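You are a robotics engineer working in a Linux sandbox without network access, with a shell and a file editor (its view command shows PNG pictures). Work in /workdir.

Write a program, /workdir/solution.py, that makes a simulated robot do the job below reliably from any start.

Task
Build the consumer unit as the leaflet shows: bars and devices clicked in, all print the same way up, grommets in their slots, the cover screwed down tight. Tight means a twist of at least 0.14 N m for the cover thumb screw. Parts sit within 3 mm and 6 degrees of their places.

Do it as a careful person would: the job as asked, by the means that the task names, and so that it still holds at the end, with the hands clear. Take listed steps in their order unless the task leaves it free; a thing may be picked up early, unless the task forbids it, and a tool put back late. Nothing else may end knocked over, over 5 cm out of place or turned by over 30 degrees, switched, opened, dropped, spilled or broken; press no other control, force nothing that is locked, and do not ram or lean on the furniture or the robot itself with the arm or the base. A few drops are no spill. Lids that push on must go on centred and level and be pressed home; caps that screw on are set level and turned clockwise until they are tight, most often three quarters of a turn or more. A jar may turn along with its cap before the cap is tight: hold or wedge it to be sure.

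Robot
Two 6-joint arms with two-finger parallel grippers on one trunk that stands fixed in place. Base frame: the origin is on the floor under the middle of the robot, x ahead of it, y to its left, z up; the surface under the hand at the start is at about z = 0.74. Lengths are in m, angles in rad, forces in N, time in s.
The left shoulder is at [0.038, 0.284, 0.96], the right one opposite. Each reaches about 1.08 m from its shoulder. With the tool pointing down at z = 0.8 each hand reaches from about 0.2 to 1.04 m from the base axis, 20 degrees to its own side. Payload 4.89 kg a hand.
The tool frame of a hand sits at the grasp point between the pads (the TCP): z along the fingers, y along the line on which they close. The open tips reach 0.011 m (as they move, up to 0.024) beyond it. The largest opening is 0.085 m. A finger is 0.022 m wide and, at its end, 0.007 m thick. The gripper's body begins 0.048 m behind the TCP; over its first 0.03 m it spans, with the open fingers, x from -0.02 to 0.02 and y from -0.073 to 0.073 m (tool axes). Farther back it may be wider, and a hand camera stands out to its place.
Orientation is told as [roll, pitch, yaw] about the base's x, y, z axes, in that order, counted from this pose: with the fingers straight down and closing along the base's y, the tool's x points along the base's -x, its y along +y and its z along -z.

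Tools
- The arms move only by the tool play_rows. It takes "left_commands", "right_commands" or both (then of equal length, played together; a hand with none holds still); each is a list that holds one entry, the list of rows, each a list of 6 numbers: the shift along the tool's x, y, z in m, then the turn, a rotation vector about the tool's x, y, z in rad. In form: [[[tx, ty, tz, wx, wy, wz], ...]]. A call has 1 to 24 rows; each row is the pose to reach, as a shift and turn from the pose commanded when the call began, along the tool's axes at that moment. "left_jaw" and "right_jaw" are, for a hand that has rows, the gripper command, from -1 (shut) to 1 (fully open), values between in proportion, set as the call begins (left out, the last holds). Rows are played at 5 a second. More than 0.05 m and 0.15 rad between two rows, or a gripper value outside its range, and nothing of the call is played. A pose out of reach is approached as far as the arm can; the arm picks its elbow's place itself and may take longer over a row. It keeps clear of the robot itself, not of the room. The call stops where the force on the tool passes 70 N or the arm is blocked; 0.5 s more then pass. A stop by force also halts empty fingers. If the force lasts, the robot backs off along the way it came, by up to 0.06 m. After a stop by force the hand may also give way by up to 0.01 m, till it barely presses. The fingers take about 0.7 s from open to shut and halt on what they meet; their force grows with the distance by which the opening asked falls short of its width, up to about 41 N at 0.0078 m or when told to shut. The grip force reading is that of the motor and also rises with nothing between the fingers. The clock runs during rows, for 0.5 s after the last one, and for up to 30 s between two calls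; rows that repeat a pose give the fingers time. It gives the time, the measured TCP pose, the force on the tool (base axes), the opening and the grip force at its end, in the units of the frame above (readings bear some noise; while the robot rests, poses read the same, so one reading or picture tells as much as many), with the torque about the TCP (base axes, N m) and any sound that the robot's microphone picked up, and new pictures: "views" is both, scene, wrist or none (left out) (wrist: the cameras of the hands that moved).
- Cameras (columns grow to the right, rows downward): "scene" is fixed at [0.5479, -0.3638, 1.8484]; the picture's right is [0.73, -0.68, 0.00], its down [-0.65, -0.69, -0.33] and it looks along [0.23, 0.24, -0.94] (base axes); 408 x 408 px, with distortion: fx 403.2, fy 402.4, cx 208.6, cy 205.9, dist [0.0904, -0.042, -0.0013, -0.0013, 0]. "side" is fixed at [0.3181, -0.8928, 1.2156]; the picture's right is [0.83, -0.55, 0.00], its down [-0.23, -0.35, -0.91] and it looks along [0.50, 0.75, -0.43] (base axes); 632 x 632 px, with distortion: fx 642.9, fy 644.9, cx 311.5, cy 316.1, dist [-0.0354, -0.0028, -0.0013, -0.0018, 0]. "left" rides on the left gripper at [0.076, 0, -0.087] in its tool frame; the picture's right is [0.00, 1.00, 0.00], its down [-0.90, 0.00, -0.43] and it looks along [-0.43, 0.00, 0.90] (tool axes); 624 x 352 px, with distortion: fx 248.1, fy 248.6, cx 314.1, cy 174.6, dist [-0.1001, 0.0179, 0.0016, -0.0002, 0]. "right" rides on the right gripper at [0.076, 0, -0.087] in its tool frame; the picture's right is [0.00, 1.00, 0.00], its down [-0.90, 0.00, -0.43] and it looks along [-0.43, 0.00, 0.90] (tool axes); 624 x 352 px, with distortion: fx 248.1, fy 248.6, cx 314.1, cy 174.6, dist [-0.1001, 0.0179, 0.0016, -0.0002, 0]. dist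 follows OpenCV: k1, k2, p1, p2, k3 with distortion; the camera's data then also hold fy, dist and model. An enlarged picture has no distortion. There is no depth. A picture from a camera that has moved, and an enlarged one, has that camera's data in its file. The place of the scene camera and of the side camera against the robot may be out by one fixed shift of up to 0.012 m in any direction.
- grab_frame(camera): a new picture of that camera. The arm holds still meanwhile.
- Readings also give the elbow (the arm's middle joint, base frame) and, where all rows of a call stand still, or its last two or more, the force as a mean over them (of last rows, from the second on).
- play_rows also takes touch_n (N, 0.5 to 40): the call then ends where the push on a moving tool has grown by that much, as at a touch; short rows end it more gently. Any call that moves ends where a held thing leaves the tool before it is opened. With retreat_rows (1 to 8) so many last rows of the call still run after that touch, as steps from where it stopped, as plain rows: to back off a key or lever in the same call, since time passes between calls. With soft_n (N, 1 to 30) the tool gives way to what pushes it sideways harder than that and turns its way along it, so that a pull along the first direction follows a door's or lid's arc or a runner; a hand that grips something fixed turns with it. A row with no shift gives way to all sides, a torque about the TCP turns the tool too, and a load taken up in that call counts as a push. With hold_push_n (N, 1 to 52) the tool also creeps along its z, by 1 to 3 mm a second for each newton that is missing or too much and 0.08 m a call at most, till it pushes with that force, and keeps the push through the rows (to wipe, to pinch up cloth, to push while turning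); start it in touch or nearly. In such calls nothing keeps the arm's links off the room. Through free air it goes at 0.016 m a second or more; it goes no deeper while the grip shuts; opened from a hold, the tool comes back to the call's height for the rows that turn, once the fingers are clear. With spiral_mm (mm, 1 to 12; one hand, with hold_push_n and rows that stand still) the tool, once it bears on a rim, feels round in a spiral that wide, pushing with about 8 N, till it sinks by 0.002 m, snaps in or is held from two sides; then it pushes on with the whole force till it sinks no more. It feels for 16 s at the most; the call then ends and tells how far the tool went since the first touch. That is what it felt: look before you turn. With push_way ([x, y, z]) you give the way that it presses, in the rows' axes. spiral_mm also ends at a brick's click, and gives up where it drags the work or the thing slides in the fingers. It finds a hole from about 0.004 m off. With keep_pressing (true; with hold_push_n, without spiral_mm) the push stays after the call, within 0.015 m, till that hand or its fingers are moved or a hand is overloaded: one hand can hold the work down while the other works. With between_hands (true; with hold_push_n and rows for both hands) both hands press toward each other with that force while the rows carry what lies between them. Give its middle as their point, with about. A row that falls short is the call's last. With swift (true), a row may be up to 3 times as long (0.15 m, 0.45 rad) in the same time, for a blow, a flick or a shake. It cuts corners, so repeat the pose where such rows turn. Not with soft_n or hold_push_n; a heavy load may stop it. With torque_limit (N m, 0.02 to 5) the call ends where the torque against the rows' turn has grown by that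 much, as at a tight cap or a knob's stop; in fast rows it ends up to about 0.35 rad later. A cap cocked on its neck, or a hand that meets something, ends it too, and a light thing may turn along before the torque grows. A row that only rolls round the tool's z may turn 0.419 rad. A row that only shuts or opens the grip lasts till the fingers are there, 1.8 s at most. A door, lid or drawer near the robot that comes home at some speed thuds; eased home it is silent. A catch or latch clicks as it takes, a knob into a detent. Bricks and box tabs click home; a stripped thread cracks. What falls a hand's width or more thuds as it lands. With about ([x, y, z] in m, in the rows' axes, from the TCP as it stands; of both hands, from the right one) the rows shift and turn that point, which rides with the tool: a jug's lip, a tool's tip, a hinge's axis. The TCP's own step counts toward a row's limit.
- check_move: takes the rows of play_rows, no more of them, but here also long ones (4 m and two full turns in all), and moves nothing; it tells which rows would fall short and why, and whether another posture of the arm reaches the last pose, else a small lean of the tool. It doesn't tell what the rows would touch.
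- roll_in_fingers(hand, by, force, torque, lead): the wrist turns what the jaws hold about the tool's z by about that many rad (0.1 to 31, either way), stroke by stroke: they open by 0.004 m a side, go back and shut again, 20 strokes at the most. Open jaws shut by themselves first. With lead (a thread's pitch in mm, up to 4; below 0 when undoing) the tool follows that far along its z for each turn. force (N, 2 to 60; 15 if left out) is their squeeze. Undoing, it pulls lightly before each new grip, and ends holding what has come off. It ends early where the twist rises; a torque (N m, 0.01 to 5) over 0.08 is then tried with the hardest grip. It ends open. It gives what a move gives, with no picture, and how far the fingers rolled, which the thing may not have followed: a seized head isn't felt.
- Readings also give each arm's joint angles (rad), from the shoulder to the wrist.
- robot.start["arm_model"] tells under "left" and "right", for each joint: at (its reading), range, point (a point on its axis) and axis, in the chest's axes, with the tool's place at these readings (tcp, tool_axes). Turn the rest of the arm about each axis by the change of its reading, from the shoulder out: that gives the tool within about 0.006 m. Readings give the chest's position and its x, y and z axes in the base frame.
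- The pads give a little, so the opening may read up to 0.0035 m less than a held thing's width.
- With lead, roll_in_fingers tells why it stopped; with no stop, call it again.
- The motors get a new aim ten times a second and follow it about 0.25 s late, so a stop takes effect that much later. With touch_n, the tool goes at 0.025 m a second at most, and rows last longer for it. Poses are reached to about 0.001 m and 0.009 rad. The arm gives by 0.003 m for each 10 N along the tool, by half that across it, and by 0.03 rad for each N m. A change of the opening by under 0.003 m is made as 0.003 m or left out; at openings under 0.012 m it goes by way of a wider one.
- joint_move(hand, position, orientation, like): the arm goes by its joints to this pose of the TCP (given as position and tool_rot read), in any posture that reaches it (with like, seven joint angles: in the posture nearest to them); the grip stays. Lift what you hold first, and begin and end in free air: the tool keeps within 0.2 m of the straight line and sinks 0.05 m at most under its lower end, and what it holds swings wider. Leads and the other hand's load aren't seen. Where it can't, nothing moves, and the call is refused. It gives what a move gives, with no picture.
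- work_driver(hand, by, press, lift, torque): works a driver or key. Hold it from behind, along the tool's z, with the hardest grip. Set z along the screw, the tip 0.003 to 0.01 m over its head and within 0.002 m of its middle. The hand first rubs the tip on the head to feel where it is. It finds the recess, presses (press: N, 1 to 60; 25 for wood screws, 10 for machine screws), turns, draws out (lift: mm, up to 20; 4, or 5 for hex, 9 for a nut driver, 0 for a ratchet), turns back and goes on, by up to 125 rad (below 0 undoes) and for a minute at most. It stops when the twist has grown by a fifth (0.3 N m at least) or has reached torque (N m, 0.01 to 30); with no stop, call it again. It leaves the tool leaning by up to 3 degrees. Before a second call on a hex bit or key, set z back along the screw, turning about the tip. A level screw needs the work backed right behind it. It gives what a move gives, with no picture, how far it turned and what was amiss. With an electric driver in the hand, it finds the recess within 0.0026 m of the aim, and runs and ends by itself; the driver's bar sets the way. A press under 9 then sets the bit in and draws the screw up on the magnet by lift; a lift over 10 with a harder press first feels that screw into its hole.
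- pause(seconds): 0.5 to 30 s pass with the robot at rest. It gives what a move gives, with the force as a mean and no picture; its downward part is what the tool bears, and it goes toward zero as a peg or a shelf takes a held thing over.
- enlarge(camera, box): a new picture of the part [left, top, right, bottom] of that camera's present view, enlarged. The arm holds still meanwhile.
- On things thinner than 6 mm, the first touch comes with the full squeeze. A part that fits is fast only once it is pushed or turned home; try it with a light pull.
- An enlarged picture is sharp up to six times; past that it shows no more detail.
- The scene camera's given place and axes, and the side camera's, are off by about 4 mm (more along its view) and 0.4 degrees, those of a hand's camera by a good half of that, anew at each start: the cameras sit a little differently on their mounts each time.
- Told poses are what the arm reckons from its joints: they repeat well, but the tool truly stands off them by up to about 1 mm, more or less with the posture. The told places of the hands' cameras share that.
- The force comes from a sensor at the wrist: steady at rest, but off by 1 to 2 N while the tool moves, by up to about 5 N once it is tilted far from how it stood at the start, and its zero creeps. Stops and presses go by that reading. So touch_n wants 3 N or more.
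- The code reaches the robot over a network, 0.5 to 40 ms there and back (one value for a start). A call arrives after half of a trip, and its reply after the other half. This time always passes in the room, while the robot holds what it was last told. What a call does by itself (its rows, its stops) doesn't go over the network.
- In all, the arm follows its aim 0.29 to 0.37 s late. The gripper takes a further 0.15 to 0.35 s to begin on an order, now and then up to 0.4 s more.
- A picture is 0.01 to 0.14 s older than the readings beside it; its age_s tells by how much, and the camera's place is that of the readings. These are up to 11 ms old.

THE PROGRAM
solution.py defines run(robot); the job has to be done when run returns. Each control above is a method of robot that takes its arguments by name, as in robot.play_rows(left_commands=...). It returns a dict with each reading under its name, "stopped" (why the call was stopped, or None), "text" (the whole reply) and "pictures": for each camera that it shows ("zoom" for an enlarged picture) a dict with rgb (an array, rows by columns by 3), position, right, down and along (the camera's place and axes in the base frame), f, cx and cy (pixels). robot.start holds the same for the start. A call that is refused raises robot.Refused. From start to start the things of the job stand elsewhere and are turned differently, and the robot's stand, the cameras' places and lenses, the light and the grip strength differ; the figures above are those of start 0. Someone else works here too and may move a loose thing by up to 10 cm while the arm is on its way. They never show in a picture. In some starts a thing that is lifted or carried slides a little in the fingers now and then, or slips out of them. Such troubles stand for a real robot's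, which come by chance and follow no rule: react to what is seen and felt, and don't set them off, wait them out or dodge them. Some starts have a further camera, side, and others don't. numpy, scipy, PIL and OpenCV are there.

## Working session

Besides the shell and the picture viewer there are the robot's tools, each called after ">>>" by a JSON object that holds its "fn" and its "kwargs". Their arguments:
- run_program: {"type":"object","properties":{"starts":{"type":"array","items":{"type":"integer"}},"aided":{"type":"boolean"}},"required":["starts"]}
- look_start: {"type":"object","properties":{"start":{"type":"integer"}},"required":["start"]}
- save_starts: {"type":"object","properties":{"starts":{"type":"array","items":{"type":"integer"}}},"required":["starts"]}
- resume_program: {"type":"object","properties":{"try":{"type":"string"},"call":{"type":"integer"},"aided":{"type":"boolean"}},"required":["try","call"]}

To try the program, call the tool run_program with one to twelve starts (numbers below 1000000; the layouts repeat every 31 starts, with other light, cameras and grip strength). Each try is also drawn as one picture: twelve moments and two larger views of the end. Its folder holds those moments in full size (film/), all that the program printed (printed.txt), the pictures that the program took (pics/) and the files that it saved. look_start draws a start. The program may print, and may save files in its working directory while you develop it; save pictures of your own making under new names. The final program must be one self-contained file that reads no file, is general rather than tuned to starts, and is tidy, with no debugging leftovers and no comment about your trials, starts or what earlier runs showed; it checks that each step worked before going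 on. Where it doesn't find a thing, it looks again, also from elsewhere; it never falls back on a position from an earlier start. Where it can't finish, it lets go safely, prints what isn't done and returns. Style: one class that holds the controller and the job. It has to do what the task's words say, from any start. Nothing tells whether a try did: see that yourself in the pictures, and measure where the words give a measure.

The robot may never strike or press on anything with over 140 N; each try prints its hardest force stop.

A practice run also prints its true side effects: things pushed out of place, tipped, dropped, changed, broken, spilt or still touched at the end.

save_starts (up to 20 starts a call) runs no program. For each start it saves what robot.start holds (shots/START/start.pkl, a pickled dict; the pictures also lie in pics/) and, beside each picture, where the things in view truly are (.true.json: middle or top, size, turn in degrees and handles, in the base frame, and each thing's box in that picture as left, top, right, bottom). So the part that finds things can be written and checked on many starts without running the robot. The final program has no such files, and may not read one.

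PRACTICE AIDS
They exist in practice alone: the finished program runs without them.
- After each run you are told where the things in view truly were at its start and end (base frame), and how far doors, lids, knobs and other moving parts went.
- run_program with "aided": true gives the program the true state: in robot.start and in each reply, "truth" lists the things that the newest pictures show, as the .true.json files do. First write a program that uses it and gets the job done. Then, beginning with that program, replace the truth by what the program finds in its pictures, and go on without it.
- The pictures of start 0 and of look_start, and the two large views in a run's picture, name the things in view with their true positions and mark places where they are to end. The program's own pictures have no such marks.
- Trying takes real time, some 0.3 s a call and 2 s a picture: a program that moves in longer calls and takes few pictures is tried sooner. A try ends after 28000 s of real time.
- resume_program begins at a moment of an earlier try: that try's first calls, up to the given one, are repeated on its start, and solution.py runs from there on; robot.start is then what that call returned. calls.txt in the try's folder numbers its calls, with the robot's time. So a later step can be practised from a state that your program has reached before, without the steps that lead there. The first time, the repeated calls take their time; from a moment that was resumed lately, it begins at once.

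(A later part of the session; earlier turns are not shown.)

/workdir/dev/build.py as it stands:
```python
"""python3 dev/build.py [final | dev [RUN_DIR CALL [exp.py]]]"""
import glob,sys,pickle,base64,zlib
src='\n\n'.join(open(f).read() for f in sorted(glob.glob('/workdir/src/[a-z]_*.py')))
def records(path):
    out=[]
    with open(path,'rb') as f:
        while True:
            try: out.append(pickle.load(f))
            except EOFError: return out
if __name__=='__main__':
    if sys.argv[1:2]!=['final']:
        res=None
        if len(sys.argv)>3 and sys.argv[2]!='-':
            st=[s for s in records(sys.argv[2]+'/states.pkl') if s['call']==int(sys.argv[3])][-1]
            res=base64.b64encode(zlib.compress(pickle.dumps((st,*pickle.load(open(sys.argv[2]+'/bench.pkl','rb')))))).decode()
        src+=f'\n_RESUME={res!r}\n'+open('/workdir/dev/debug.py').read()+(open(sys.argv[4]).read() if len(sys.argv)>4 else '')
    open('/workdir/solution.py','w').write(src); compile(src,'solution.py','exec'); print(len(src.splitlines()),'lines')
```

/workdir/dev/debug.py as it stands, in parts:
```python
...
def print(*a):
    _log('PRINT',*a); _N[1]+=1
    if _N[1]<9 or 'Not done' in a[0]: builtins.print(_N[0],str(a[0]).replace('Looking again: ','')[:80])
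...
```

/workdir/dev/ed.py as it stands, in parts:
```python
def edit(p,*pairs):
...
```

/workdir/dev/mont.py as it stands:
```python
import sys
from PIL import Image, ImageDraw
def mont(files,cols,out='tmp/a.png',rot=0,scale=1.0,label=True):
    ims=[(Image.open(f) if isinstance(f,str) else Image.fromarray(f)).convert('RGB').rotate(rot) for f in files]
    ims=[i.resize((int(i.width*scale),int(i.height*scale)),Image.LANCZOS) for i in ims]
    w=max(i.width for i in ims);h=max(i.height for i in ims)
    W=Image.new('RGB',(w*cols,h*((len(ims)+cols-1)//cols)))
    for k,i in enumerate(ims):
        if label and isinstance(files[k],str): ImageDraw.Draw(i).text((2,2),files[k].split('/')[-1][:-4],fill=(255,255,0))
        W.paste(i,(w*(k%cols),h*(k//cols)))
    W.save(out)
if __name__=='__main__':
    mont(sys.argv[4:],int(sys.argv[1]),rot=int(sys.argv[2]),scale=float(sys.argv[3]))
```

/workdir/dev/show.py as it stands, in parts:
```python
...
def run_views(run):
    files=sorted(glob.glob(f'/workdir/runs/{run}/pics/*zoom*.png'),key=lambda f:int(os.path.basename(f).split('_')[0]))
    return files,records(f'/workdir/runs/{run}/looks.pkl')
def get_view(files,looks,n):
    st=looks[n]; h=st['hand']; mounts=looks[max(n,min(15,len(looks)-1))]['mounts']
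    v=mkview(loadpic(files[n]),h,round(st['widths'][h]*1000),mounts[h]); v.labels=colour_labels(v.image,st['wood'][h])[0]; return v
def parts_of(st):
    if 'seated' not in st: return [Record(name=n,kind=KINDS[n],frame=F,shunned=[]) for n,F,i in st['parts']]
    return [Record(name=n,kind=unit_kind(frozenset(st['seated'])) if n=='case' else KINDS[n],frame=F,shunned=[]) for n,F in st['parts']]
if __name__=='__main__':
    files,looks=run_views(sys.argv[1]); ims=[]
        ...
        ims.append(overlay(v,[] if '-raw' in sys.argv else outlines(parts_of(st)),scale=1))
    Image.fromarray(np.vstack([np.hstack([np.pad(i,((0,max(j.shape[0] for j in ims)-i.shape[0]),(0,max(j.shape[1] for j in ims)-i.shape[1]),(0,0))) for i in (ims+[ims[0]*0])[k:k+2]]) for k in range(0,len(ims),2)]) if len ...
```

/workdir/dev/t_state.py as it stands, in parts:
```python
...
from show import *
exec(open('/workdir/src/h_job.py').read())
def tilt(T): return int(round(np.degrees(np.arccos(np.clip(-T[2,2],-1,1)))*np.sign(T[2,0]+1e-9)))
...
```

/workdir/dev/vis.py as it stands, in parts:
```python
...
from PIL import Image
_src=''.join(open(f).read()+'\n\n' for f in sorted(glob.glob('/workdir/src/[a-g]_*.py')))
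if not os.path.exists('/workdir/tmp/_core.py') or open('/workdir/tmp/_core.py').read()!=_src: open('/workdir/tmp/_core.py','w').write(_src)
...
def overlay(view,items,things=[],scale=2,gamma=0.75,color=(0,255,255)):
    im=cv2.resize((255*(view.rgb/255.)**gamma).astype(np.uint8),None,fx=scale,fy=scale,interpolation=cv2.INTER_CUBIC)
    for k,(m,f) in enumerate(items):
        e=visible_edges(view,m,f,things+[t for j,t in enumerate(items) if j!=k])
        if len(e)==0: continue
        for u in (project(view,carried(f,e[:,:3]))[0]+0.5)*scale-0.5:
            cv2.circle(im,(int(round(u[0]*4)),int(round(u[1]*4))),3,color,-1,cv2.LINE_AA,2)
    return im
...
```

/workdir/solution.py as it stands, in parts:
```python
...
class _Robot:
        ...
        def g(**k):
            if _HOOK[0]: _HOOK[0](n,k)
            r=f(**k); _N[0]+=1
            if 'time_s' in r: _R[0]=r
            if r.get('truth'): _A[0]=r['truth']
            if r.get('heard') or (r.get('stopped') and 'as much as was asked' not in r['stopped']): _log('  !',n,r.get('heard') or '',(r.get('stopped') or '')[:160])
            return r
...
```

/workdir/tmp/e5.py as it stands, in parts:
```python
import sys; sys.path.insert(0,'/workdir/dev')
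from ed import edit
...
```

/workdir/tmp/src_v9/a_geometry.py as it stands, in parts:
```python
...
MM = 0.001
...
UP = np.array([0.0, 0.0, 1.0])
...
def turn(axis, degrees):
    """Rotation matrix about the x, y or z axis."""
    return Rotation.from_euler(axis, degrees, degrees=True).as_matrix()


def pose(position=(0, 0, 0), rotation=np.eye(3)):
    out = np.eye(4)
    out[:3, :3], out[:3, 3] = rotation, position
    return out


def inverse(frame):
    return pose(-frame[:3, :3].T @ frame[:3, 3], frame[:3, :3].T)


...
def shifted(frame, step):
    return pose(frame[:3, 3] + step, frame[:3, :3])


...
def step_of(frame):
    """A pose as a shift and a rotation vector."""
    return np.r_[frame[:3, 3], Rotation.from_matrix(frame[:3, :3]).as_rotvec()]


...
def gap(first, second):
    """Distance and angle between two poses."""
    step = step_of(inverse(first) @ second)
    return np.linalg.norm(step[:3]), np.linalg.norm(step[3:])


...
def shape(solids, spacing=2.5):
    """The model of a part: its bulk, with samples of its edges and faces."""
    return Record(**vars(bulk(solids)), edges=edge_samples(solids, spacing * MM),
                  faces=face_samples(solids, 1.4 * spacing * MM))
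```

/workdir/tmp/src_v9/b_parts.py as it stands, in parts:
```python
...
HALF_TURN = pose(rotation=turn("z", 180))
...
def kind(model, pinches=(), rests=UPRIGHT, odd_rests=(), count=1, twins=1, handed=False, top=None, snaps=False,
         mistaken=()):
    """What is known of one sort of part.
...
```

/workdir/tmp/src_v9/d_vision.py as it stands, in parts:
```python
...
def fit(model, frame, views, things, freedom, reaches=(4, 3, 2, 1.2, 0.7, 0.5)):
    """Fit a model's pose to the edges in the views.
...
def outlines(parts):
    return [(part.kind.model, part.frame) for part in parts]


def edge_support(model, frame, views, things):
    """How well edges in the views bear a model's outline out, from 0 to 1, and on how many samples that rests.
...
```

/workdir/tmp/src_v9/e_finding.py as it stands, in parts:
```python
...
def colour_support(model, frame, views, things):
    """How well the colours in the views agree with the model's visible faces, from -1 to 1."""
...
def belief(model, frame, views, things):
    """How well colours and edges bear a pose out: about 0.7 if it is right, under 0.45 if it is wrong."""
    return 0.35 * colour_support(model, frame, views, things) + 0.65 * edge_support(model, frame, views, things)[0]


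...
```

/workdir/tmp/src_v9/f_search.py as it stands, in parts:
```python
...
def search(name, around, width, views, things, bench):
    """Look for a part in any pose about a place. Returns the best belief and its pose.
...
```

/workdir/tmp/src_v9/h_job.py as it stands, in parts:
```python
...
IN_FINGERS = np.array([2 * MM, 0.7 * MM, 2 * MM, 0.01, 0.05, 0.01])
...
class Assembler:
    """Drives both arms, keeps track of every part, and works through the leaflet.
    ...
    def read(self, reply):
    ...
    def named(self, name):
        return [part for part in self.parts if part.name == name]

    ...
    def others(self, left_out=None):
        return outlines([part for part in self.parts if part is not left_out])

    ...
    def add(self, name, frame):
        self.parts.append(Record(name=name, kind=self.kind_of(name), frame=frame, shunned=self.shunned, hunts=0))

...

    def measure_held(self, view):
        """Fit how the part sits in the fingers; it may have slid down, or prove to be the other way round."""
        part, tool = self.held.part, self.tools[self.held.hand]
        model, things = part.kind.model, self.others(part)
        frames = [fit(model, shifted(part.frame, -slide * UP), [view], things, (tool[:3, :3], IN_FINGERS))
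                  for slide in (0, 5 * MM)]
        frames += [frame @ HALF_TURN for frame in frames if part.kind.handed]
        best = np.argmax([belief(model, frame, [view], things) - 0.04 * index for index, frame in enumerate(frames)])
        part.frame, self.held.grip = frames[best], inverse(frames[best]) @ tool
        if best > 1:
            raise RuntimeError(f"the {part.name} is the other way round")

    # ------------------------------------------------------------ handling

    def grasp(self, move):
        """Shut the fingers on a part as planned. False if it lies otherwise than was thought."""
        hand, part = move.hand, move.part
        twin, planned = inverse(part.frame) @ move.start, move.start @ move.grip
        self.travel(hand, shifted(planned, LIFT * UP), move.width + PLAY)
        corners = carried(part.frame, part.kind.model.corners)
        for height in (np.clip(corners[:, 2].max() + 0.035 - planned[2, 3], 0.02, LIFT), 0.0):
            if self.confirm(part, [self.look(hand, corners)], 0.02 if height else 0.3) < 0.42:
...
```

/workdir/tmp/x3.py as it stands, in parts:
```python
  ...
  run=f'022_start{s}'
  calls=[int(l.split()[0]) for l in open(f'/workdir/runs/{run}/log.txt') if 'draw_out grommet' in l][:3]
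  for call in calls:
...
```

```bash
cd /workdir && cat > dev/t_held3.py <<'EOF'
"""low-belief held views: draw the fitted pose (state of the next look holds it only roughly, so refit here)"""
import sys,re,glob
sys.path.insert(0,'/workdir/dev')
from show import *
def cases(limit=0.5,pattern='runs/02[45]_*'):
    for d in sorted(glob.glob('/workdir/'+pattern)):
        for line in open(d+'/log.txt'):
            m=re.search(r' held #(\d+) (\S+)',line)
            if m and float(m[2])<limit: yield os.path.basename(d),int(m[1]),float(m[2])
def setup(run,n,cache={}):
    if run not in cache: cache.clear(); cache[run]=run_views(run)
    files,looks=cache[run]; st=looks[n]; v=get_view(files,looks,n); name,hand,grip,width=st['held']
    tool=st['tools'][hand]; F=tool@inverse(grip); parts=parts_of(st)
    part=min((p for p in parts if p.name==name),key=lambda p:gap(p.frame,F)[0])
    return v,part,tool,outlines([p for p in parts if p is not part])
def old(v,part,tool,things):
    model=part.kind.model
    frames=[fit(model,shifted(part.frame,-s*UP),[v],things,(tool[:3,:3],IN_FINGERS)) for s in (0,5*MM)]
    frames+=[f@HALF_TURN for f in frames if part.kind.handed]
    b=[belief(model,f,[v],things) for f in frames]; k=np.argmax([x-0.04*i for i,x in enumerate(b)])
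    return b[k],frames[k],k
def sheet(ims,path='/workdir/tmp/v.png',cols=4,size=(400,300)):
    out=[]
    for i in ims:
        s=min(size[0]/i.shape[1],size[1]/i.shape[0]); i=cv2.resize(i,None,fx=s,fy=s,interpolation=cv2.INTER_AREA)
        out.append(np.pad(i,((0,size[1]-i.shape[0]),(0,size[0]-i.shape[1]),(0,0))))
    out+=[out[0]*0]*(-len(out)%cols)
    Image.fromarray(np.vstack([np.hstack(out[k:k+cols]) for k in range(0,len(out),cols)])).save(path)
if __name__=='__main__':
    ims=[]
    for run,n,b in cases():
        v,part,tool,things=setup(run,n); s,F,k=old(v,part,tool,things)
        print(run,n,part.name,b,round(s,2),k,[round(x,2) for x in (colour_support(part.kind.model,F,[v],things),*edge_support(part.kind.model,F,[v],things))])
        ims.append(overlay(v,[(part.kind.model,F)],scale=1))
    sheet(ims)
EOF
python3 dev/t_held3.py; head -20 dev/vis.py
```

```text
"""dev helpers on top of the src modules"""
import glob,pickle,json,os,sys
from PIL import Image
_src=''.join(open(f).read()+'\n\n' for f in sorted(glob.glob('/workdir/src/[a-g]_*.py')))
if not os.path.exists('/workdir/tmp/_core.py') or open('/workdir/tmp/_core.py').read()!=_src: open('/workdir/tmp/_core.py','w').write(_src)
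exec(compile(_src,'/workdir/tmp/_core.py','exec'))
np.set_printoptions(precision=4,suppress=True,linewidth=200)
def mkview(p,hand='left',width=85,mount=np.eye(4)):
    R=Rotation.from_matrix(np.stack([p['right'],p['down'],p['along']],1)).as_matrix()
    told=pose(p['position'],R)
    im=cv2.GaussianBlur(p['rgb'].astype(np.float32),(0,0),0.7)
    return Record(rgb=p['rgb'],image=im,told=told,pose=told@mount,hand=hand,focal=p['f'],centre=np.array([p['cx'],p['cy']]),
        labels=colour_labels(im,110)[0],blinds=[(hand_outline(width),told@inverse(CAMERA))])
def loadpic(path):
    p=json.load(open(path[:-4]+'.json')); p['rgb']=np.array(Image.open(path).convert('RGB')); return p
def overlay(view,items,things=[],scale=2,gamma=0.75,color=(0,255,255)):
    im=cv2.resize((255*(view.rgb/255.)**gamma).astype(np.uint8),None,fx=scale,fy=scale,interpolation=cv2.INTER_CUBIC)
    for k,(m,f) in enumerate(items):
        e=visible_edges(view,m,f,things+[t for j,t in enumerate(items) if j!=k])
        if len(e)==0: continueTraceback (most recent call last):
  File "/workdir/dev/t_held3.py", line 32, in <module>
    v,part,tool,things=setup(run,n); s,F,k=old(v,part,tool,things)
                                           ~~~^^^^^^^^^^^^^^^^^^^^
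  File "/workdir/dev/t_held3.py", line 18, in old
    frames=[fit(model,shifted(part.frame,-s*UP),[v],things,(tool[:3,:3],IN_FINGERS)) for s in (0,5*MM)]
                                                                        ^^^^^^^^^^
NameError: name 'IN_FINGERS' is not defined
```

View /workdir/tmp/v.png

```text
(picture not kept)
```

```bash
cd /workdir && sed -i 's/^def cases/IN_FINGERS = np.array([2 * MM, 0.7 * MM, 2 * MM, 0.01, 0.05, 0.01])\ndef cases/' dev/t_held3.py && python3 dev/t_held3.py
```

```text
024_start132 96 RCD 0.33 0.33 0 [np.float64(-0.21), np.float64(0.62), np.float64(143.0)]
024_start132 138 blank 0.49 0.49 0 [np.float64(0.54), np.float64(0.47), np.float64(116.0)]
024_start134 80 blue bar -0.06 -0.06 0 [np.float64(-0.67), np.float64(0.27), np.float64(117.0)]
024_start21 55 RCD 0.47 0.47 0 [np.float64(0.26), np.float64(0.58), np.float64(143.0)]
024_start22 94 red breaker 0.46 0.46 0 [np.float64(-0.22), np.float64(0.83), np.float64(103.0)]
024_start22 104 blue breaker 0.45 0.45 0 [np.float64(-0.1), np.float64(0.75), np.float64(153.0)]
024_start22 119 green breaker 0.18 0.18 1 [np.float64(0.15), np.float64(0.19), np.float64(186.0)]
024_start23 95 blank 0.38 0.38 1 [np.float64(0.53), np.float64(0.3), np.float64(125.0)]
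024_start23 96 blank 0.32 0.32 1 [np.float64(0.6), np.float64(0.16), np.float64(118.0)]
025_start166 146 blank 0.44 0.44 1 [np.float64(0.54), np.float64(0.38), np.float64(96.0)]
025_start168 61 RCD 0.35 0.35 0 [np.float64(-0.16), np.float64(0.62), np.float64(135.0)]
025_start168 114 blank 0.4 0.4 1 [np.float64(0.3), np.float64(0.45), np.float64(46.0)]
025_start169 58 RCD 0.27 0.27 0 [np.float64(-0.22), np.float64(0.53), np.float64(149.0)]
025_start172 145 green breaker -0.01 -0.01 0 [np.float64(-0.28), np.float64(0.14), np.float64(133.0)]
025_start172 146 green breaker -0.19 -0.19 0 [np.float64(-0.74), np.float64(0.11), np.float64(161.0)]
025_start172 174 blank 0.49 0.49 0 [np.float64(0.54), np.float64(0.47), np.float64(116.0)]
```

View /workdir/tmp/v.png

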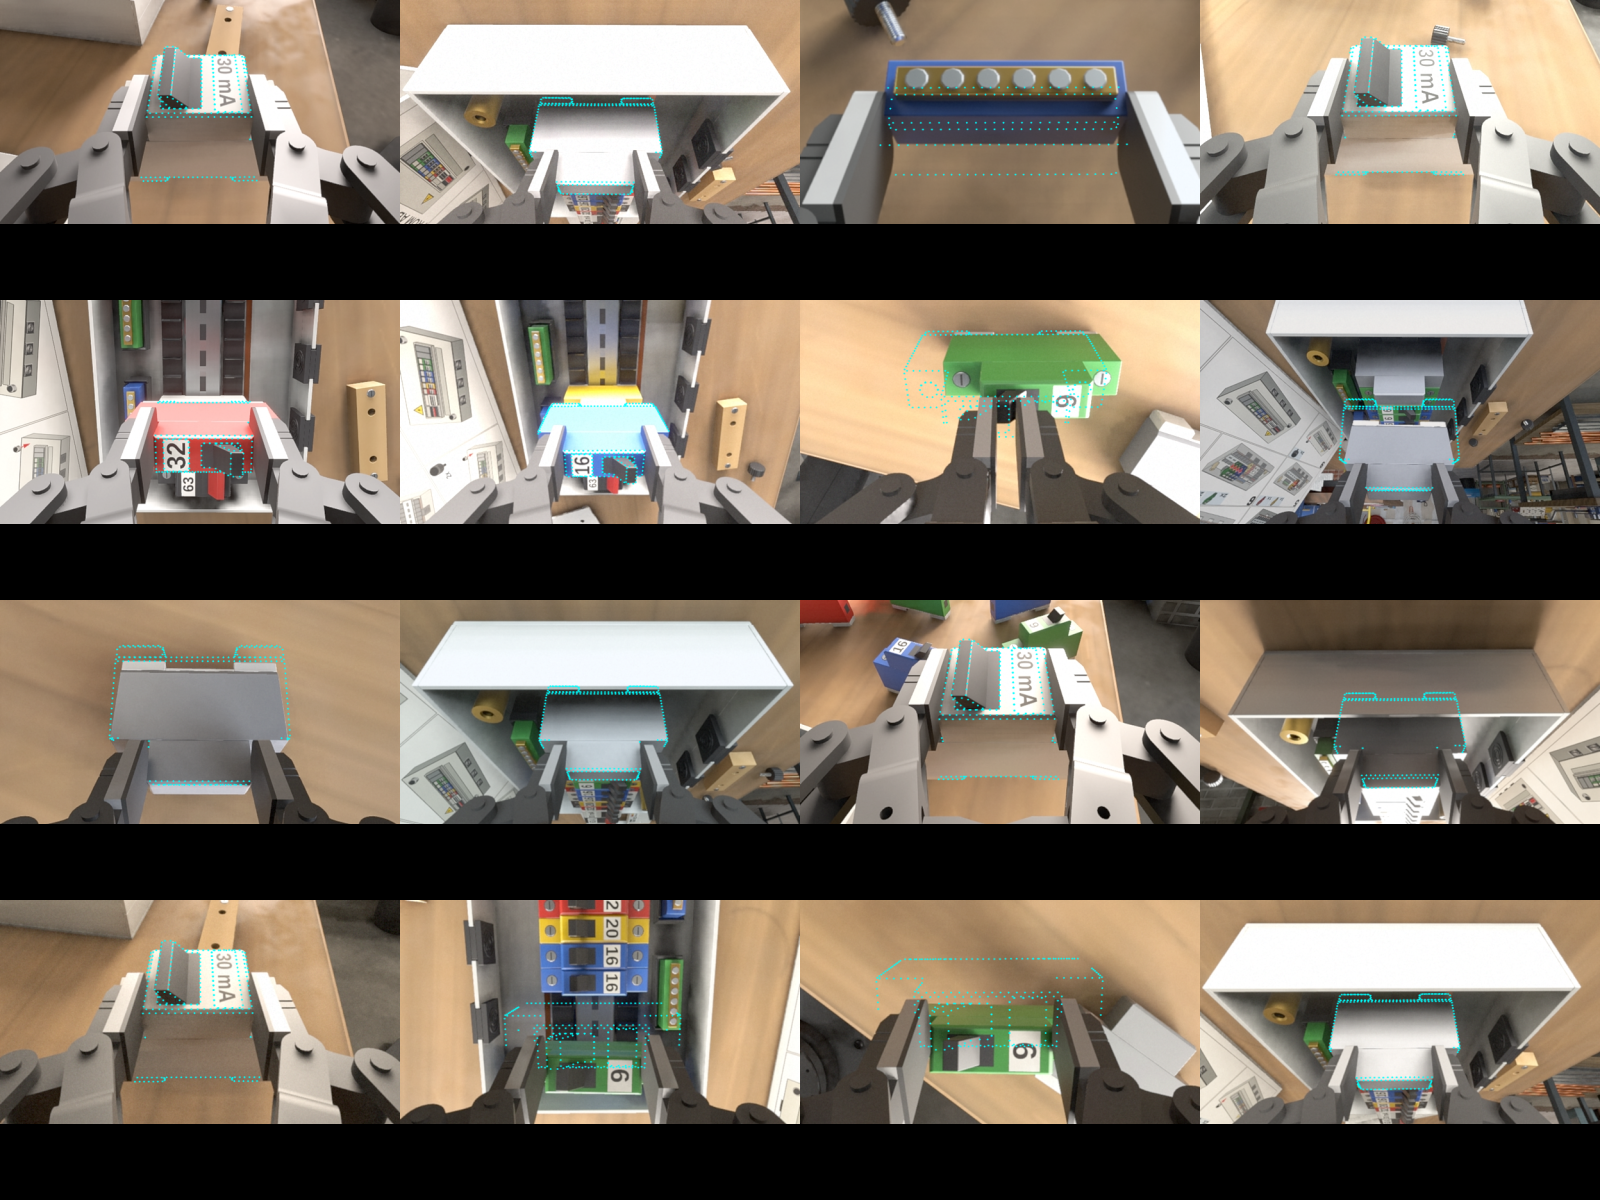

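```bash
cd /workdir && cat > dev/t_held4.py <<'EOF'
from t_held3 import *
import time
SLIPS=[pose((x*MM,0,z*MM),turn("y",a)) for x in (-14,-7,0,7,14) for z in (0,7,14) for a in (-20,0,20)]
def new(v,part,tool,things):
    model=part.kind.model; s,F,k=old(v,part,tool,things)
    res=[]
    for slip in SLIPS:
        f=fit(model,tool@slip@inverse(tool)@part.frame,[v],things,(tool[:3,:3],IN_FINGERS*[2,1,2,1,3,1]),(6,4,3,2,1.2,0.7))
        res.append((belief(model,f,[v],things),f))
    return s,F,sorted(res,key=score_of,reverse=True)
if __name__=='__main__':
    ims=[]
    for run,n,b in cases():
        v,part,tool,things=setup(run,n); t=time.time(); s,F,res=new(v,part,tool,things)
        d=step_of(inverse(tool)@res[0][1]@inverse(F)@tool)
        print(run,n,part.name,round(s,2),[round(float(r[0]),2) for r in res[:5]],(d[:3]*1000).round(1),np.degrees(d[3:]).round(1),round(time.time()-t,1),'s')
        ims.append(overlay(v,[(part.kind.model,res[0][1])],scale=1))
    sheet(ims,size=(400,230))
EOF
cd dev && python3 t_held4.py
```

```text
024_start132 96 RCD 0.33 [0.33, 0.33, 0.33, 0.32, 0.31] [ 0.1  0.  -0.1] [-0. -0.  0.] 1.7 s
024_start132 138 blank 0.49 [0.49, 0.48, 0.48, 0.48, 0.48] [ 0.1  0.  -0.1] [ 0.  -0.1 -0. ] 1.4 s
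024_start134 80 blue bar -0.06 [0.64, 0.64, 0.63, 0.63, 0.62] [2.8 0.4 6. ] [-0.1  3.3  0.1] 1.4 s
024_start21 55 RCD 0.47 [0.47, 0.46, 0.46, 0.46, 0.45] [ 0.1  0.  -0.1] [0.  0.1 0. ] 1.6 s
024_start22 94 red breaker 0.46 [0.54, 0.53, 0.53, 0.53, 0.5] [ 2.1 -0.   1.3] [  0.2 -22.9  -0.3] 1.5 s
024_start22 104 blue breaker 0.45 [0.46, 0.45, 0.45, 0.43, 0.31] [ 0.1 -0.  -0.1] [-0.  -0.1  0. ] 1.7 s
024_start22 119 green breaker 0.18 [0.23, 0.22, 0.21, 0.21, 0.2] [0.3 0.1 8.3] [ 0.1 -3.  -0.1] 1.4 s
024_start23 95 blank 0.38 [0.85, 0.85, 0.83, 0.82, 0.79] [ 1.8 -0.2  5.3] [  0.1 -22.5   0.4] 1.6 s
024_start23 96 blank 0.32 [0.87, 0.86, 0.86, 0.86, 0.85] [ 5.8 -0.4  0.8] [  0.1 -14.6   0.5] 1.1 s
025_start166 146 blank 0.44 [0.5, 0.46, 0.45, 0.44, 0.42] [-10.5   0.1   7.5] [ 0.  19.9 -0.1] 1.4 s
025_start168 61 RCD 0.35 [0.39, 0.39, 0.35, 0.34, 0.34] [-9.9  0.  11.9] [ 0.1 28.3  0. ] 1.5 s
025_start168 114 blank 0.4 [0.43, 0.42, 0.41, 0.4, 0.39] [-13.9   0.3   2.9] [ 0.  21.2 -0. ] 1.4 s
025_start169 58 RCD 0.27 [0.27, 0.26, 0.26, 0.25, 0.24] [ 0.1  0.  -0.1] [-0. -0.  0.] 1.6 s
025_start172 145 green breaker -0.01 [0.67, 0.65, 0.49, 0.41, 0.36] [-19.2   0.3   6.7] [  0.  -15.4   0.3] 1.8 s
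025_start172 146 green breaker -0.19 [0.61, 0.61, 0.59, 0.19, 0.09] [-19.3   0.4  10.1] [ -0.  -15.6   0.3] 1.6 s
025_start172 174 blank 0.49 [0.51, 0.47, 0.44, 0.44, 0.44] [-10.4  -0.    8.2] [-0.1 18.5  0.2] 1.5 s
```

View /workdir/tmp/v.png

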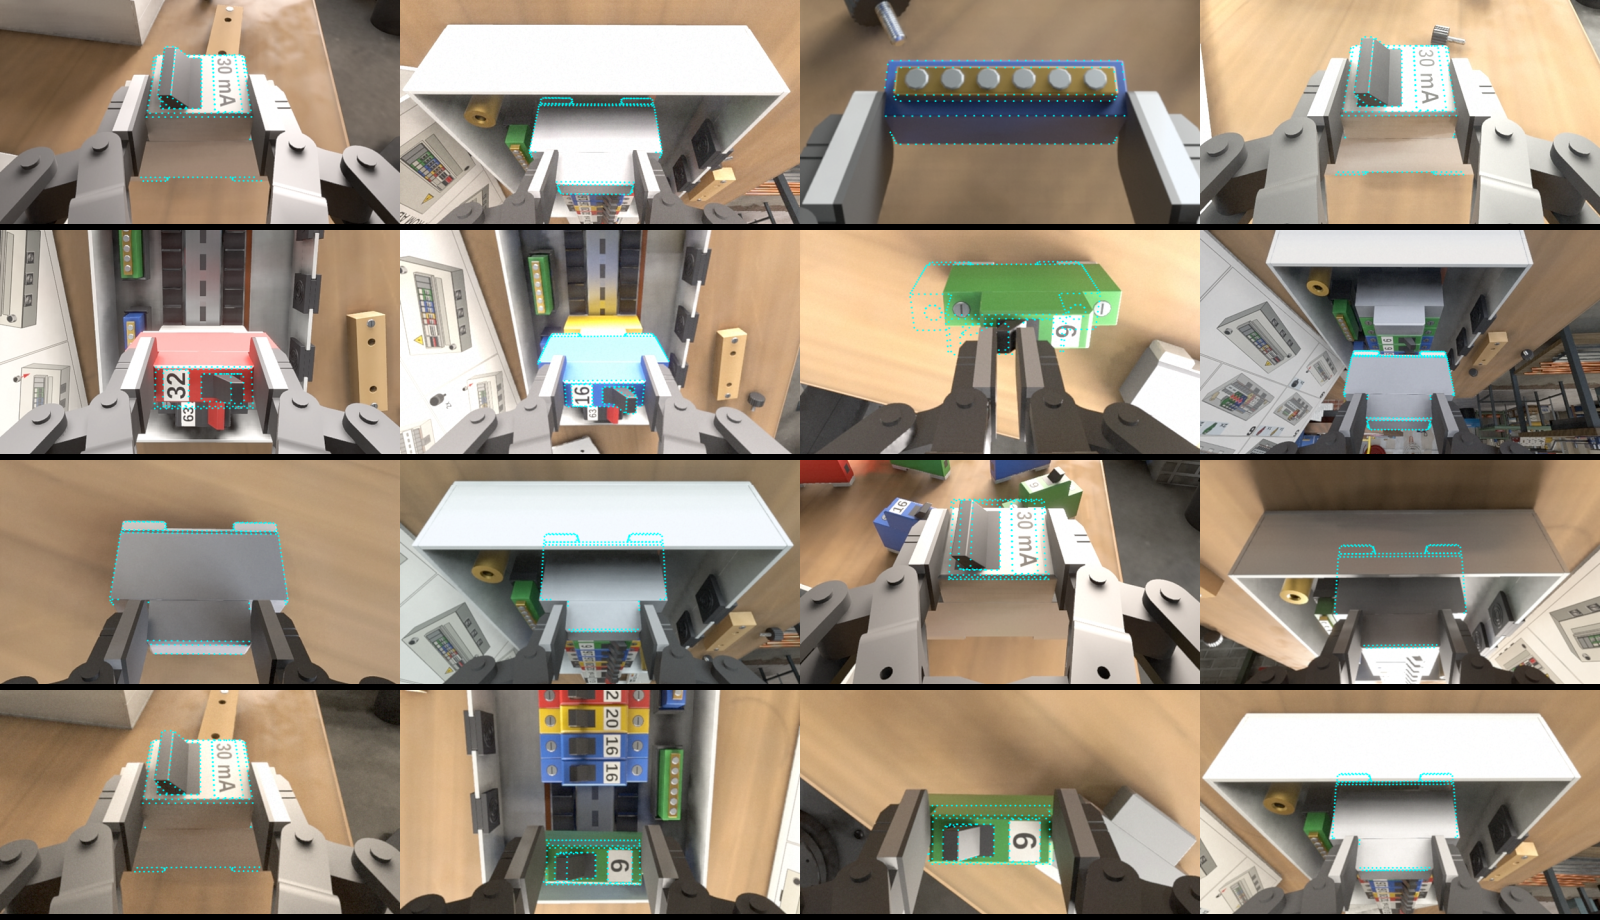

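```bash
cd /workdir && cat > tmp/e.py <<'EOF'
import sys; sys.path.insert(0,'dev')
from ed import edit
edit('src/h_job.py',
('''IN_FINGERS = np.array([2 * MM, 0.7 * MM, 2 * MM, 0.01, 0.05, 0.01])
''','''IN_FINGERS = np.array([2 * MM, 0.7 * MM, 2 * MM, 0.01, 0.05, 0.01])
SLIPS = [pose((x * MM, 0, z * MM), turn("y", angle))
         for x in range(-14, 15, 7) for z in (0, 7, 14) for angle in (-20, 0, 20)]
'''),
(('    def measure_held(self, view):','    # ------------------------------------------------------------ handling'),
'''    def measure_held(self, view):
        """Fit how the part sits in the fingers; it may have slid or swung, or prove to be the other way round."""
        part, tool = self.held.part, self.tools[self.held.hand]
        model, things = part.kind.model, self.others(part)
        frames = [fit(model, shifted(part.frame, -slide * UP), [view], things, (tool[:3, :3], IN_FINGERS))
                  for slide in (0, 5 * MM)]
        frames += [frame @ HALF_TURN for frame in frames if part.kind.handed]
        score, frame = max(((belief(model, frame, [view], things) - 0.04 * rank, frame)
                            for rank, frame in enumerate(frames)), key=score_of)
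        if score < 0.5:
            loose = (tool[:3, :3], IN_FINGERS * [2, 1, 2, 1, 3, 1])
            slid = [fit(model, tool @ slip @ inverse(self.held.grip), [view], things, loose, (6, 4, 3, 2, 1.2, 0.7))
                    for slip in SLIPS]
            _, frame = max((score + 0.2, frame), *((belief(model, each, [view], things), each) for each in slid),
                           key=score_of)
        turned = gap(part.frame, frame)[1] > 0.75 * np.pi
        part.frame, self.held.grip = frame, inverse(frame) @ tool
        if turned:
            raise RuntimeError(f"the {part.name} is the other way round")

'''))
EOF
cat dev/ed.py; python3 tmp/e.py && grep -n -A26 "def measure_held" src/h_job.py; cat dev/t_state.py | head -40
```

```text
def edit(p,*pairs):
    s=open(p).read()
    for a,b in pairs:
        if isinstance(a,tuple):
            i=s.index(a[0]); j=s.index(a[1],i) if a[1] else len(s); s=s[:i]+b+s[j:]
        else:
            assert s.count(a)>=1,(p,a); s=s.replace(a,b)
    open(p,'w').write(s)
284:    def measure_held(self, view):
285-        """Fit how the part sits in the fingers; it may have slid or swung, or prove to be the other way round."""
286-        part, tool = self.held.part, self.tools[self.held.hand]
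287-        model, things = part.kind.model, self.others(part)
288-        frames = [fit(model, shifted(part.frame, -slide * UP), [view], things, (tool[:3, :3], IN_FINGERS))
289-                  for slide in (0, 5 * MM)]
290-        frames += [frame @ HALF_TURN for frame in frames if part.kind.handed]
291-        score, frame = max(((belief(model, frame, [view], things) - 0.04 * rank, frame)
292-                            for rank, frame in enumerate(frames)), key=score_of)
293-        if score < 0.5:
294-            loose = (tool[:3, :3], IN_FINGERS * [2, 1, 2, 1, 3, 1])
295-            slid = [fit(model, tool @ slip @ inverse(self.held.grip), [view], things, loose, (6, 4, 3, 2, 1.2, 0.7))
296-                    for slip in SLIPS]
297-            _, frame = max((score + 0.2, frame), *((belief(model, each, [view], things), each) for each in slid),
298-                           key=score_of)
299-        turned = gap(part.frame, frame)[1] > 0.75 * np.pi
300-        part.frame, self.held.grip = frame, inverse(frame) @ tool
301-        if turned:
302-            raise RuntimeError(f"the {part.name} is the other way round")
303-
304-    # ------------------------------------------------------------ handling
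305-
306-    def grasp(self, move):
307-        """Shut the fingers on a part as planned. False if it lies otherwise than was thought."""
308-        hand, part = move.hand, move.part
309-        twin, planned = inverse(part.frame) @ move.start, move.start @ move.grip
310-        self.travel(hand, shifted(planned, LIFT * UP), move.width + PLAY)
"""offline: Assembler restored from a run's state; state(run, call)"""
import sys,time; sys.path.insert(0,'/workdir/dev')
from show import *
exec(open('/workdir/src/h_job.py').read())
def tilt(T): return int(round(np.degrees(np.arccos(np.clip(-T[2,2],-1,1)))*np.sign(T[2,0]+1e-9)))
def state(run,call):
    st=[s for s in records(f'/workdir/runs/{run}/states.pkl') if s['call']==call][-1]
    a=Assembler.__new__(Assembler); a.parts,a.lost,a.shunned,a.held=[],[],[],None; a.seated=frozenset(st['seated'])
    for n,F in st['parts']: a.add(n,F)
    a.bench=pickle.load(open(f'/workdir/runs/{run}/bench.pkl','rb'))[0]; a.bare=cv2.erode(a.bench,np.ones((21,21)))>0
    a.tools,a.widths=st['tools'],st['widths']; return a
def say(m): return m and f"{m.hand} w{m.width*1000:.0f} [{tilt(m.start@m.grip)}>{tilt(m.goal@m.twin@m.grip)}] cost {m.cost:.1f} final {m.final} to {np.round(m.goal[:3,3]*1000)}"
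```

```bash
cd /workdir && cat > dev/t_held5.py <<'EOF'
from t_state import *
import t_held3
for run,n,b in list(t_held3.cases())+list(t_held3.cases(0.56))[::3]:
    files,looks=run_views(run); st=looks[n]; v=get_view(files,looks,n); name,hand,grip,width=st['held']
    a=Assembler.__new__(Assembler); a.parts,a.shunned=[],[]; a.seated=frozenset(st['seated']); a.tools=st['tools']
    for nm,F in st['parts']: a.add(nm,F)
    part=min(a.named(name),key=lambda p:gap(p.frame,a.tools[hand]@inverse(grip))[0]); a.held=Record(part=part,hand=hand,grip=grip); F=part.frame
    a.measure_held(v); d,g=gap(F,part.frame)
    print(run,n,name,b,'->',round(float(belief(part.kind.model,part.frame,[v],a.others(part))),2),round(d*1000,1),round(np.degrees(g),1))
EOF
cd dev && python3 t_held5.py; cd .. && python3 dev/build.py dev runs/025_start172 526
```

```text
024_start132 96 RCD 0.33 -> 0.33 0.8 0.3
024_start132 138 blank 0.49 -> 0.49 0.7 0.7
024_start134 80 blue bar -0.06 -> 0.64 7.7 3.1
024_start21 55 RCD 0.47 -> 0.47 2.0 2.3
024_start22 94 red breaker 0.46 -> 0.46 0.2 0.3
024_start22 104 blue breaker 0.45 -> 0.45 0.9 0.8
024_start22 119 green breaker 0.18 -> 0.18 7.8 2.9
024_start23 95 blank 0.38 -> 0.85 25.0 18.8
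024_start23 96 blank 0.32 -> 0.87 20.2 13.4
025_start166 146 blank 0.44 -> 0.44 6.2 3.2
025_start168 61 RCD 0.35 -> 0.35 1.2 0.3
025_start168 114 blank 0.4 -> 0.4 5.7 0.1
025_start169 58 RCD 0.27 -> 0.27 0.8 0.2
025_start172 145 green breaker -0.01 -> 0.67 37.5 16.1
025_start172 146 green breaker -0.19 -> 0.61 37.9 14.1
025_start172 174 blank 0.49 -> 0.49 0.5 0.3
024_start128 24 green bar 0.53 -> 0.53 1.8 0.0
024_start132 96 RCD 0.33 -> 0.33 0.8 0.3
024_start134 80 blue bar -0.06 -> 0.64 7.7 3.1
024_start17 16 blue bar 0.55 -> 0.55 1.8 0.2
024_start19 63 isolator 0.53 -> 0.53 1.2 0.5
024_start21 55 RCD 0.47 -> 0.47 2.0 2.3
024_start22 119 green breaker 0.18 -> 0.18 7.8 2.9
025_start166 146 blank 0.44 -> 0.44 6.2 3.2
025_start168 61 RCD 0.35 -> 0.35 1.2 0.3
025_start168 114 blank 0.4 -> 0.4 5.7 0.1
025_start170 77 isolator 0.54 -> 0.54 1.2 0.2
025_start172 115 isolator 0.55 -> 0.55 2.0 0.1
025_start172 174 blank 0.49 -> 0.49 0.5 0.3
2097 lines
```

>>> {"fn": "resume_program", "kwargs": {"try": "025_start172", "call": 526}}

```text
start 172: the program ran to its end; ended at 1865 s after 326 calls; force stops 0; side effects: none; picture: runs/026_start172/film.png
truly, at the start (base frame, m): consumer unit case middle [0.845, 0.085, 0.767], turned -83.0 degrees; cable entry grommet middle [0.642, 0.076, 0.754], turned 0.0 degrees; cable entry grommet middle [0.639, 0.334, 0.754], turned 87.0 degrees; cable entry grommet middle [0.689, 0.227, 0.754], turned -32.0 degrees; consumer unit cover middle [0.836, 0.424, 0.751], turned -130.0 degrees; main isolator middle [1.048, -0.307, 0.758], turned -154.0 degrees; residual current device middle [0.656, 0.001, 0.758], turned 65.0 degrees; red plug-on breaker middle [0.792, -0.143, 0.777], turned -110.0 degrees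; yellow plug-on breaker middle [0.889, -0.247, 0.777], turned -101.0 degrees; blue plug-on breaker middle [0.895, -0.103, 0.777], turned -116.0 degrees; blue plug-on breaker middle [0.779, -0.34, 0.777], turned -66.0 degrees; green plug-on breaker middle [0.908, -0.332, 0.777], turned -69.0 degrees; green plug-on breaker middle [0.787, -0.278, 0.777], turned -90.0 degrees; grey way blank middle [0.671, -0.261, 0.749], turned 177.0 degrees; grey way blank middle [0.736, -0.452, 0.749], turned 70.0 degrees; blue neutral bar middle [0.699, -0.152, 0.747], turned 72.0 degrees
truly, at the end (base frame, m): consumer unit case middle [0.818, -0.001, 0.767], turned -83.0 degrees; cable entry grommet middle [0.73, -0.01, 0.78], turned -83.0 degrees; cable entry grommet middle [0.723, 0.049, 0.78], turned 97.0 degrees; cable entry grommet middle [0.736, -0.07, 0.78], turned -83.0 degrees; consumer unit cover middle [0.818, -0.001, 0.797], turned -83.0 degrees; main isolator middle [0.807, 0.089, 0.783], turned -83.0 degrees; residual current device middle [0.811, 0.053, 0.783], turned -83.0 degrees; red plug-on breaker middle [0.815, 0.026, 0.783], turned -83.0 degrees; yellow plug-on breaker middle [0.817, 0.008, 0.783], turned -83.0 degrees; blue plug-on breaker middle [0.821, -0.028, 0.783], turned -83.0 degrees; blue plug-on breaker middle [0.819, -0.01, 0.783], turned -83.0 degrees; green plug-on breaker middle [0.825, -0.063, 0.783], turned -83.0 degrees; green plug-on breaker middle [0.823, -0.045, 0.783], turned -83.0 degrees; grey way blank middle [0.829, -0.099, 0.779], turned -84.0 degrees; grey way blank middle [0.827, -0.081, 0.779], turned -84.0 degrees; blue neutral bar middle [0.874, 0.056, 0.775], turned -84.0 degrees
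540 the green breaker met something over its seat.
664 the blank slipped in the fingers.
seated 18 troubles 2 real 1431
```

```bash
cd /workdir && sed -n 1,32p runs/026_start172/log.txt | cut -c1-170; grep -c "def measure_held" src/h_job.py; grep -n "SLIPS" src/h_job.py
```

```text
 526    987 ==  11 green breaker real 617
 526    987 move green breaker right w 45 tilt 15 > 15 cost 3.7 final from [786.4 -277.7 740.0] tip [6.7 0.0 48.3]
 528    991  confirm #0 green breaker 0.79 
 531    996  confirm #1 green breaker 0.8 
 534   1001  grasp True w 0.0448 F [0.2, 0.2, -0.4]
 537   1006  held #2 0.61 0.3 [26.9 0.2 -12.8][-0.1 -16.6 -0.1]
 537   1006  case #2 0.73 575 [0.2 -0.1 -0.5][-0.0 -0.0 -0.0]
 540   1012  feel calls 2 off [-0.2 -0.3 56.9] F [0.7, -1.8, -1.0]
 540   1012 PRINT Looking again: the green breaker met something over its seat.
 540   1012 recover green breaker w 0.0448 at [850.6 36.9 851.3]
 544   1019  held #3 0.65 0.24 [2.3 -0.0 -1.1][-0.0 -3.7 -0.3]
 548   1025  feel calls 2 off [-0.3 0.3 2.5] F [0.1, 1.5, -0.1]
 582   1074  confirm #4 green breaker 0.07 
 582   1074  confirm #4 screw 0.59 
 582   1074  confirm #4 screw 0.6 
 582   1074  hunt #18..18 green breaker last [663.0 -168.0 776.9] True 0 s ['[907.4 -332.4 740.0][-0.0 -0.0 -68.7]', '[672.9 -159.4 740.0][-0.0 -0.0 -141.0]']
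 582   1074  confirm #4 screw 0.6 
 582   1074  confirm #4 screw 0.59 
 582   1074  hunt #18..18 screw last [628.5 492.0 749.9] True 1 s ['[597.6 283.3 749.9][103.6 38.4 -103.6]', '[629.1 492.5 749.9][-28.5 86.7 28.5]']
 582   1074  confirm #4 screw 0.6 
 582   1074  confirm #4 screw 0.58 
 582   1074  hunt #18..18 screw last [598.2 283.9 749.9] True 1 s ['[597.6 283.3 749.9][103.7 38.4 -103.7]', '[629.1 492.5 749.9][-28.6 86.7 28.6]']
 582   1074 survey #4 41 s; missing [] case ['[844.5 85.2 740.0][0.0 0.0 -83.1]']
 582   1074 ==  11 green breaker real 694
 582   1074 move green breaker left w 45 tilt 0 > 0 cost 2.8 final from [672.9 -159.4 740.0] tip [6.0 0.0 48.0]
 585   1095  confirm #18 green breaker 0.83 
 588   1099  confirm #19 green breaker 0.84 
 591   1105  grasp True w 0.0448 F [-0.1, -0.5, -0.6]
 594   1110  held #20 0.84 0.6 [0.6 0.1 0.7][-0.1 0.1 0.0]
 594   1110  case #20 0.75 522 [-0.4 0.3 -0.1][-0.0 0.0 -0.1]
 597   1116  held #21 0.78 0.46 [0.6 0.1 -2.2][0.0 -1.3 -0.0]
 597   1116  case #21 0.82 416 [0.0 0.2 -0.2][-0.0 -0.0 0.0]
1
10:SLIPS = [pose((x * MM, 0, z * MM), turn("y", angle))
296:                    for slip in SLIPS]
```

```bash
cd /workdir && cat > tmp/e.py <<'EOF'
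import sys; sys.path.insert(0,'dev')
from ed import edit
edit('src/h_job.py',
('''        turned = gap(part.frame, frame)[1] > 0.75 * np.pi
        part.frame, self.held.grip = frame, inverse(frame) @ tool
        if turned:
            raise RuntimeError(f"the {part.name} is the other way round")
''','''        distance, angle = gap(self.held.grip, inverse(frame) @ tool)
        part.frame, self.held.grip = frame, inverse(frame) @ tool
        if distance > 12 * MM or angle > 0.17:
            raise RuntimeError(f"the {part.name} sits wrongly in the fingers")
'''))
EOF
python3 tmp/e.py
python3 - <<'EOF'
import glob,re,numpy as np
rows=[]
for f in glob.glob('/workdir/runs/02[45]_*/log.txt'):
    for l in open(f):
        m=re.search(r' held #\d+ .*\[(.*)\]\[(.*)\]',l)
        if m: rows.append([np.linalg.norm([float(x) for x in g.split()]) for g in m.groups()])
r=np.array(rows); print(len(r),np.sort(r[:,0])[-12:].round(1),np.sort(r[:,1])[-12:].round(1))
EOF
cat > tmp/tidy.py <<'EOF'
import ast,re,collections
s=open('/workdir/solution.py').read(); t=ast.parse(s)
words=collections.Counter(re.findall(r'[A-Za-z_]\w*',s))
names=set()
for n in t.body:
    if isinstance(n,(ast.FunctionDef,ast.ClassDef)): names.add(n.name)
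    if isinstance(n,ast.ClassDef): names|={m.name for m in n.body if isinstance(m,ast.FunctionDef)}
    if isinstance(n,ast.Assign): names|={x.id for g in n.targets for x in ast.walk(g) if isinstance(x,ast.Name)}
    if isinstance(n,(ast.Import,ast.ImportFrom)): names|={a.asname or a.name for a in n.names}
print('unused globals',[n for n in names if words[n]<2])
for f in ast.walk(t):
    if isinstance(f,ast.FunctionDef):
        st={x.id for x in ast.walk(f) if isinstance(x,ast.Name) and isinstance(x.ctx,ast.Store)}|{a.arg for a in f.args.args}
        ld={x.id for x in ast.walk(f) if isinstance(x,ast.Name) and isinstance(x.ctx,ast.Load)}
        u=st-ld-{'_','self'}
        if u: print('unused local',f.name,u)
print('classes',[n.name for n in t.body if isinstance(n,ast.ClassDef)],'long',sum(len(l)>120 for l in s.splitlines()))
print([l.strip() for l in s.splitlines() if re.search(r'open\(|pickle|truth|sleep|print\(|TODO|debug|trial',l)])
EOF
python3 dev/build.py final && python3 tmp/tidy.py && rm -rf tmp/src_v10 && cp -r src tmp/src_v10 && md5sum solution.py
```

```text
1043 [4.9 4.9 4.9 5.2 5.3 5.5 5.7 5.7 6.7 7.  7.7 8.4] [2.6 2.9 2.9 2.9 3.1 3.2 3.4 3.7 4.  4.4 7.  7.6]
1958 lines
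unused globals ['__init__', 'run']
unused local take_stock {'index'}
unused local draw_case_near {'index'}
unused local withdraw {'index'}
classes ['Assembler'] long 0
['print(f"Setting it down failed: {trouble}.")', 'print(f"Looking again: {trouble}.")', 'print(f"Not done: the {name} and all that follows it.")']
8ef99eb5c12cf1378c6114e798bb0d13  solution.py
```

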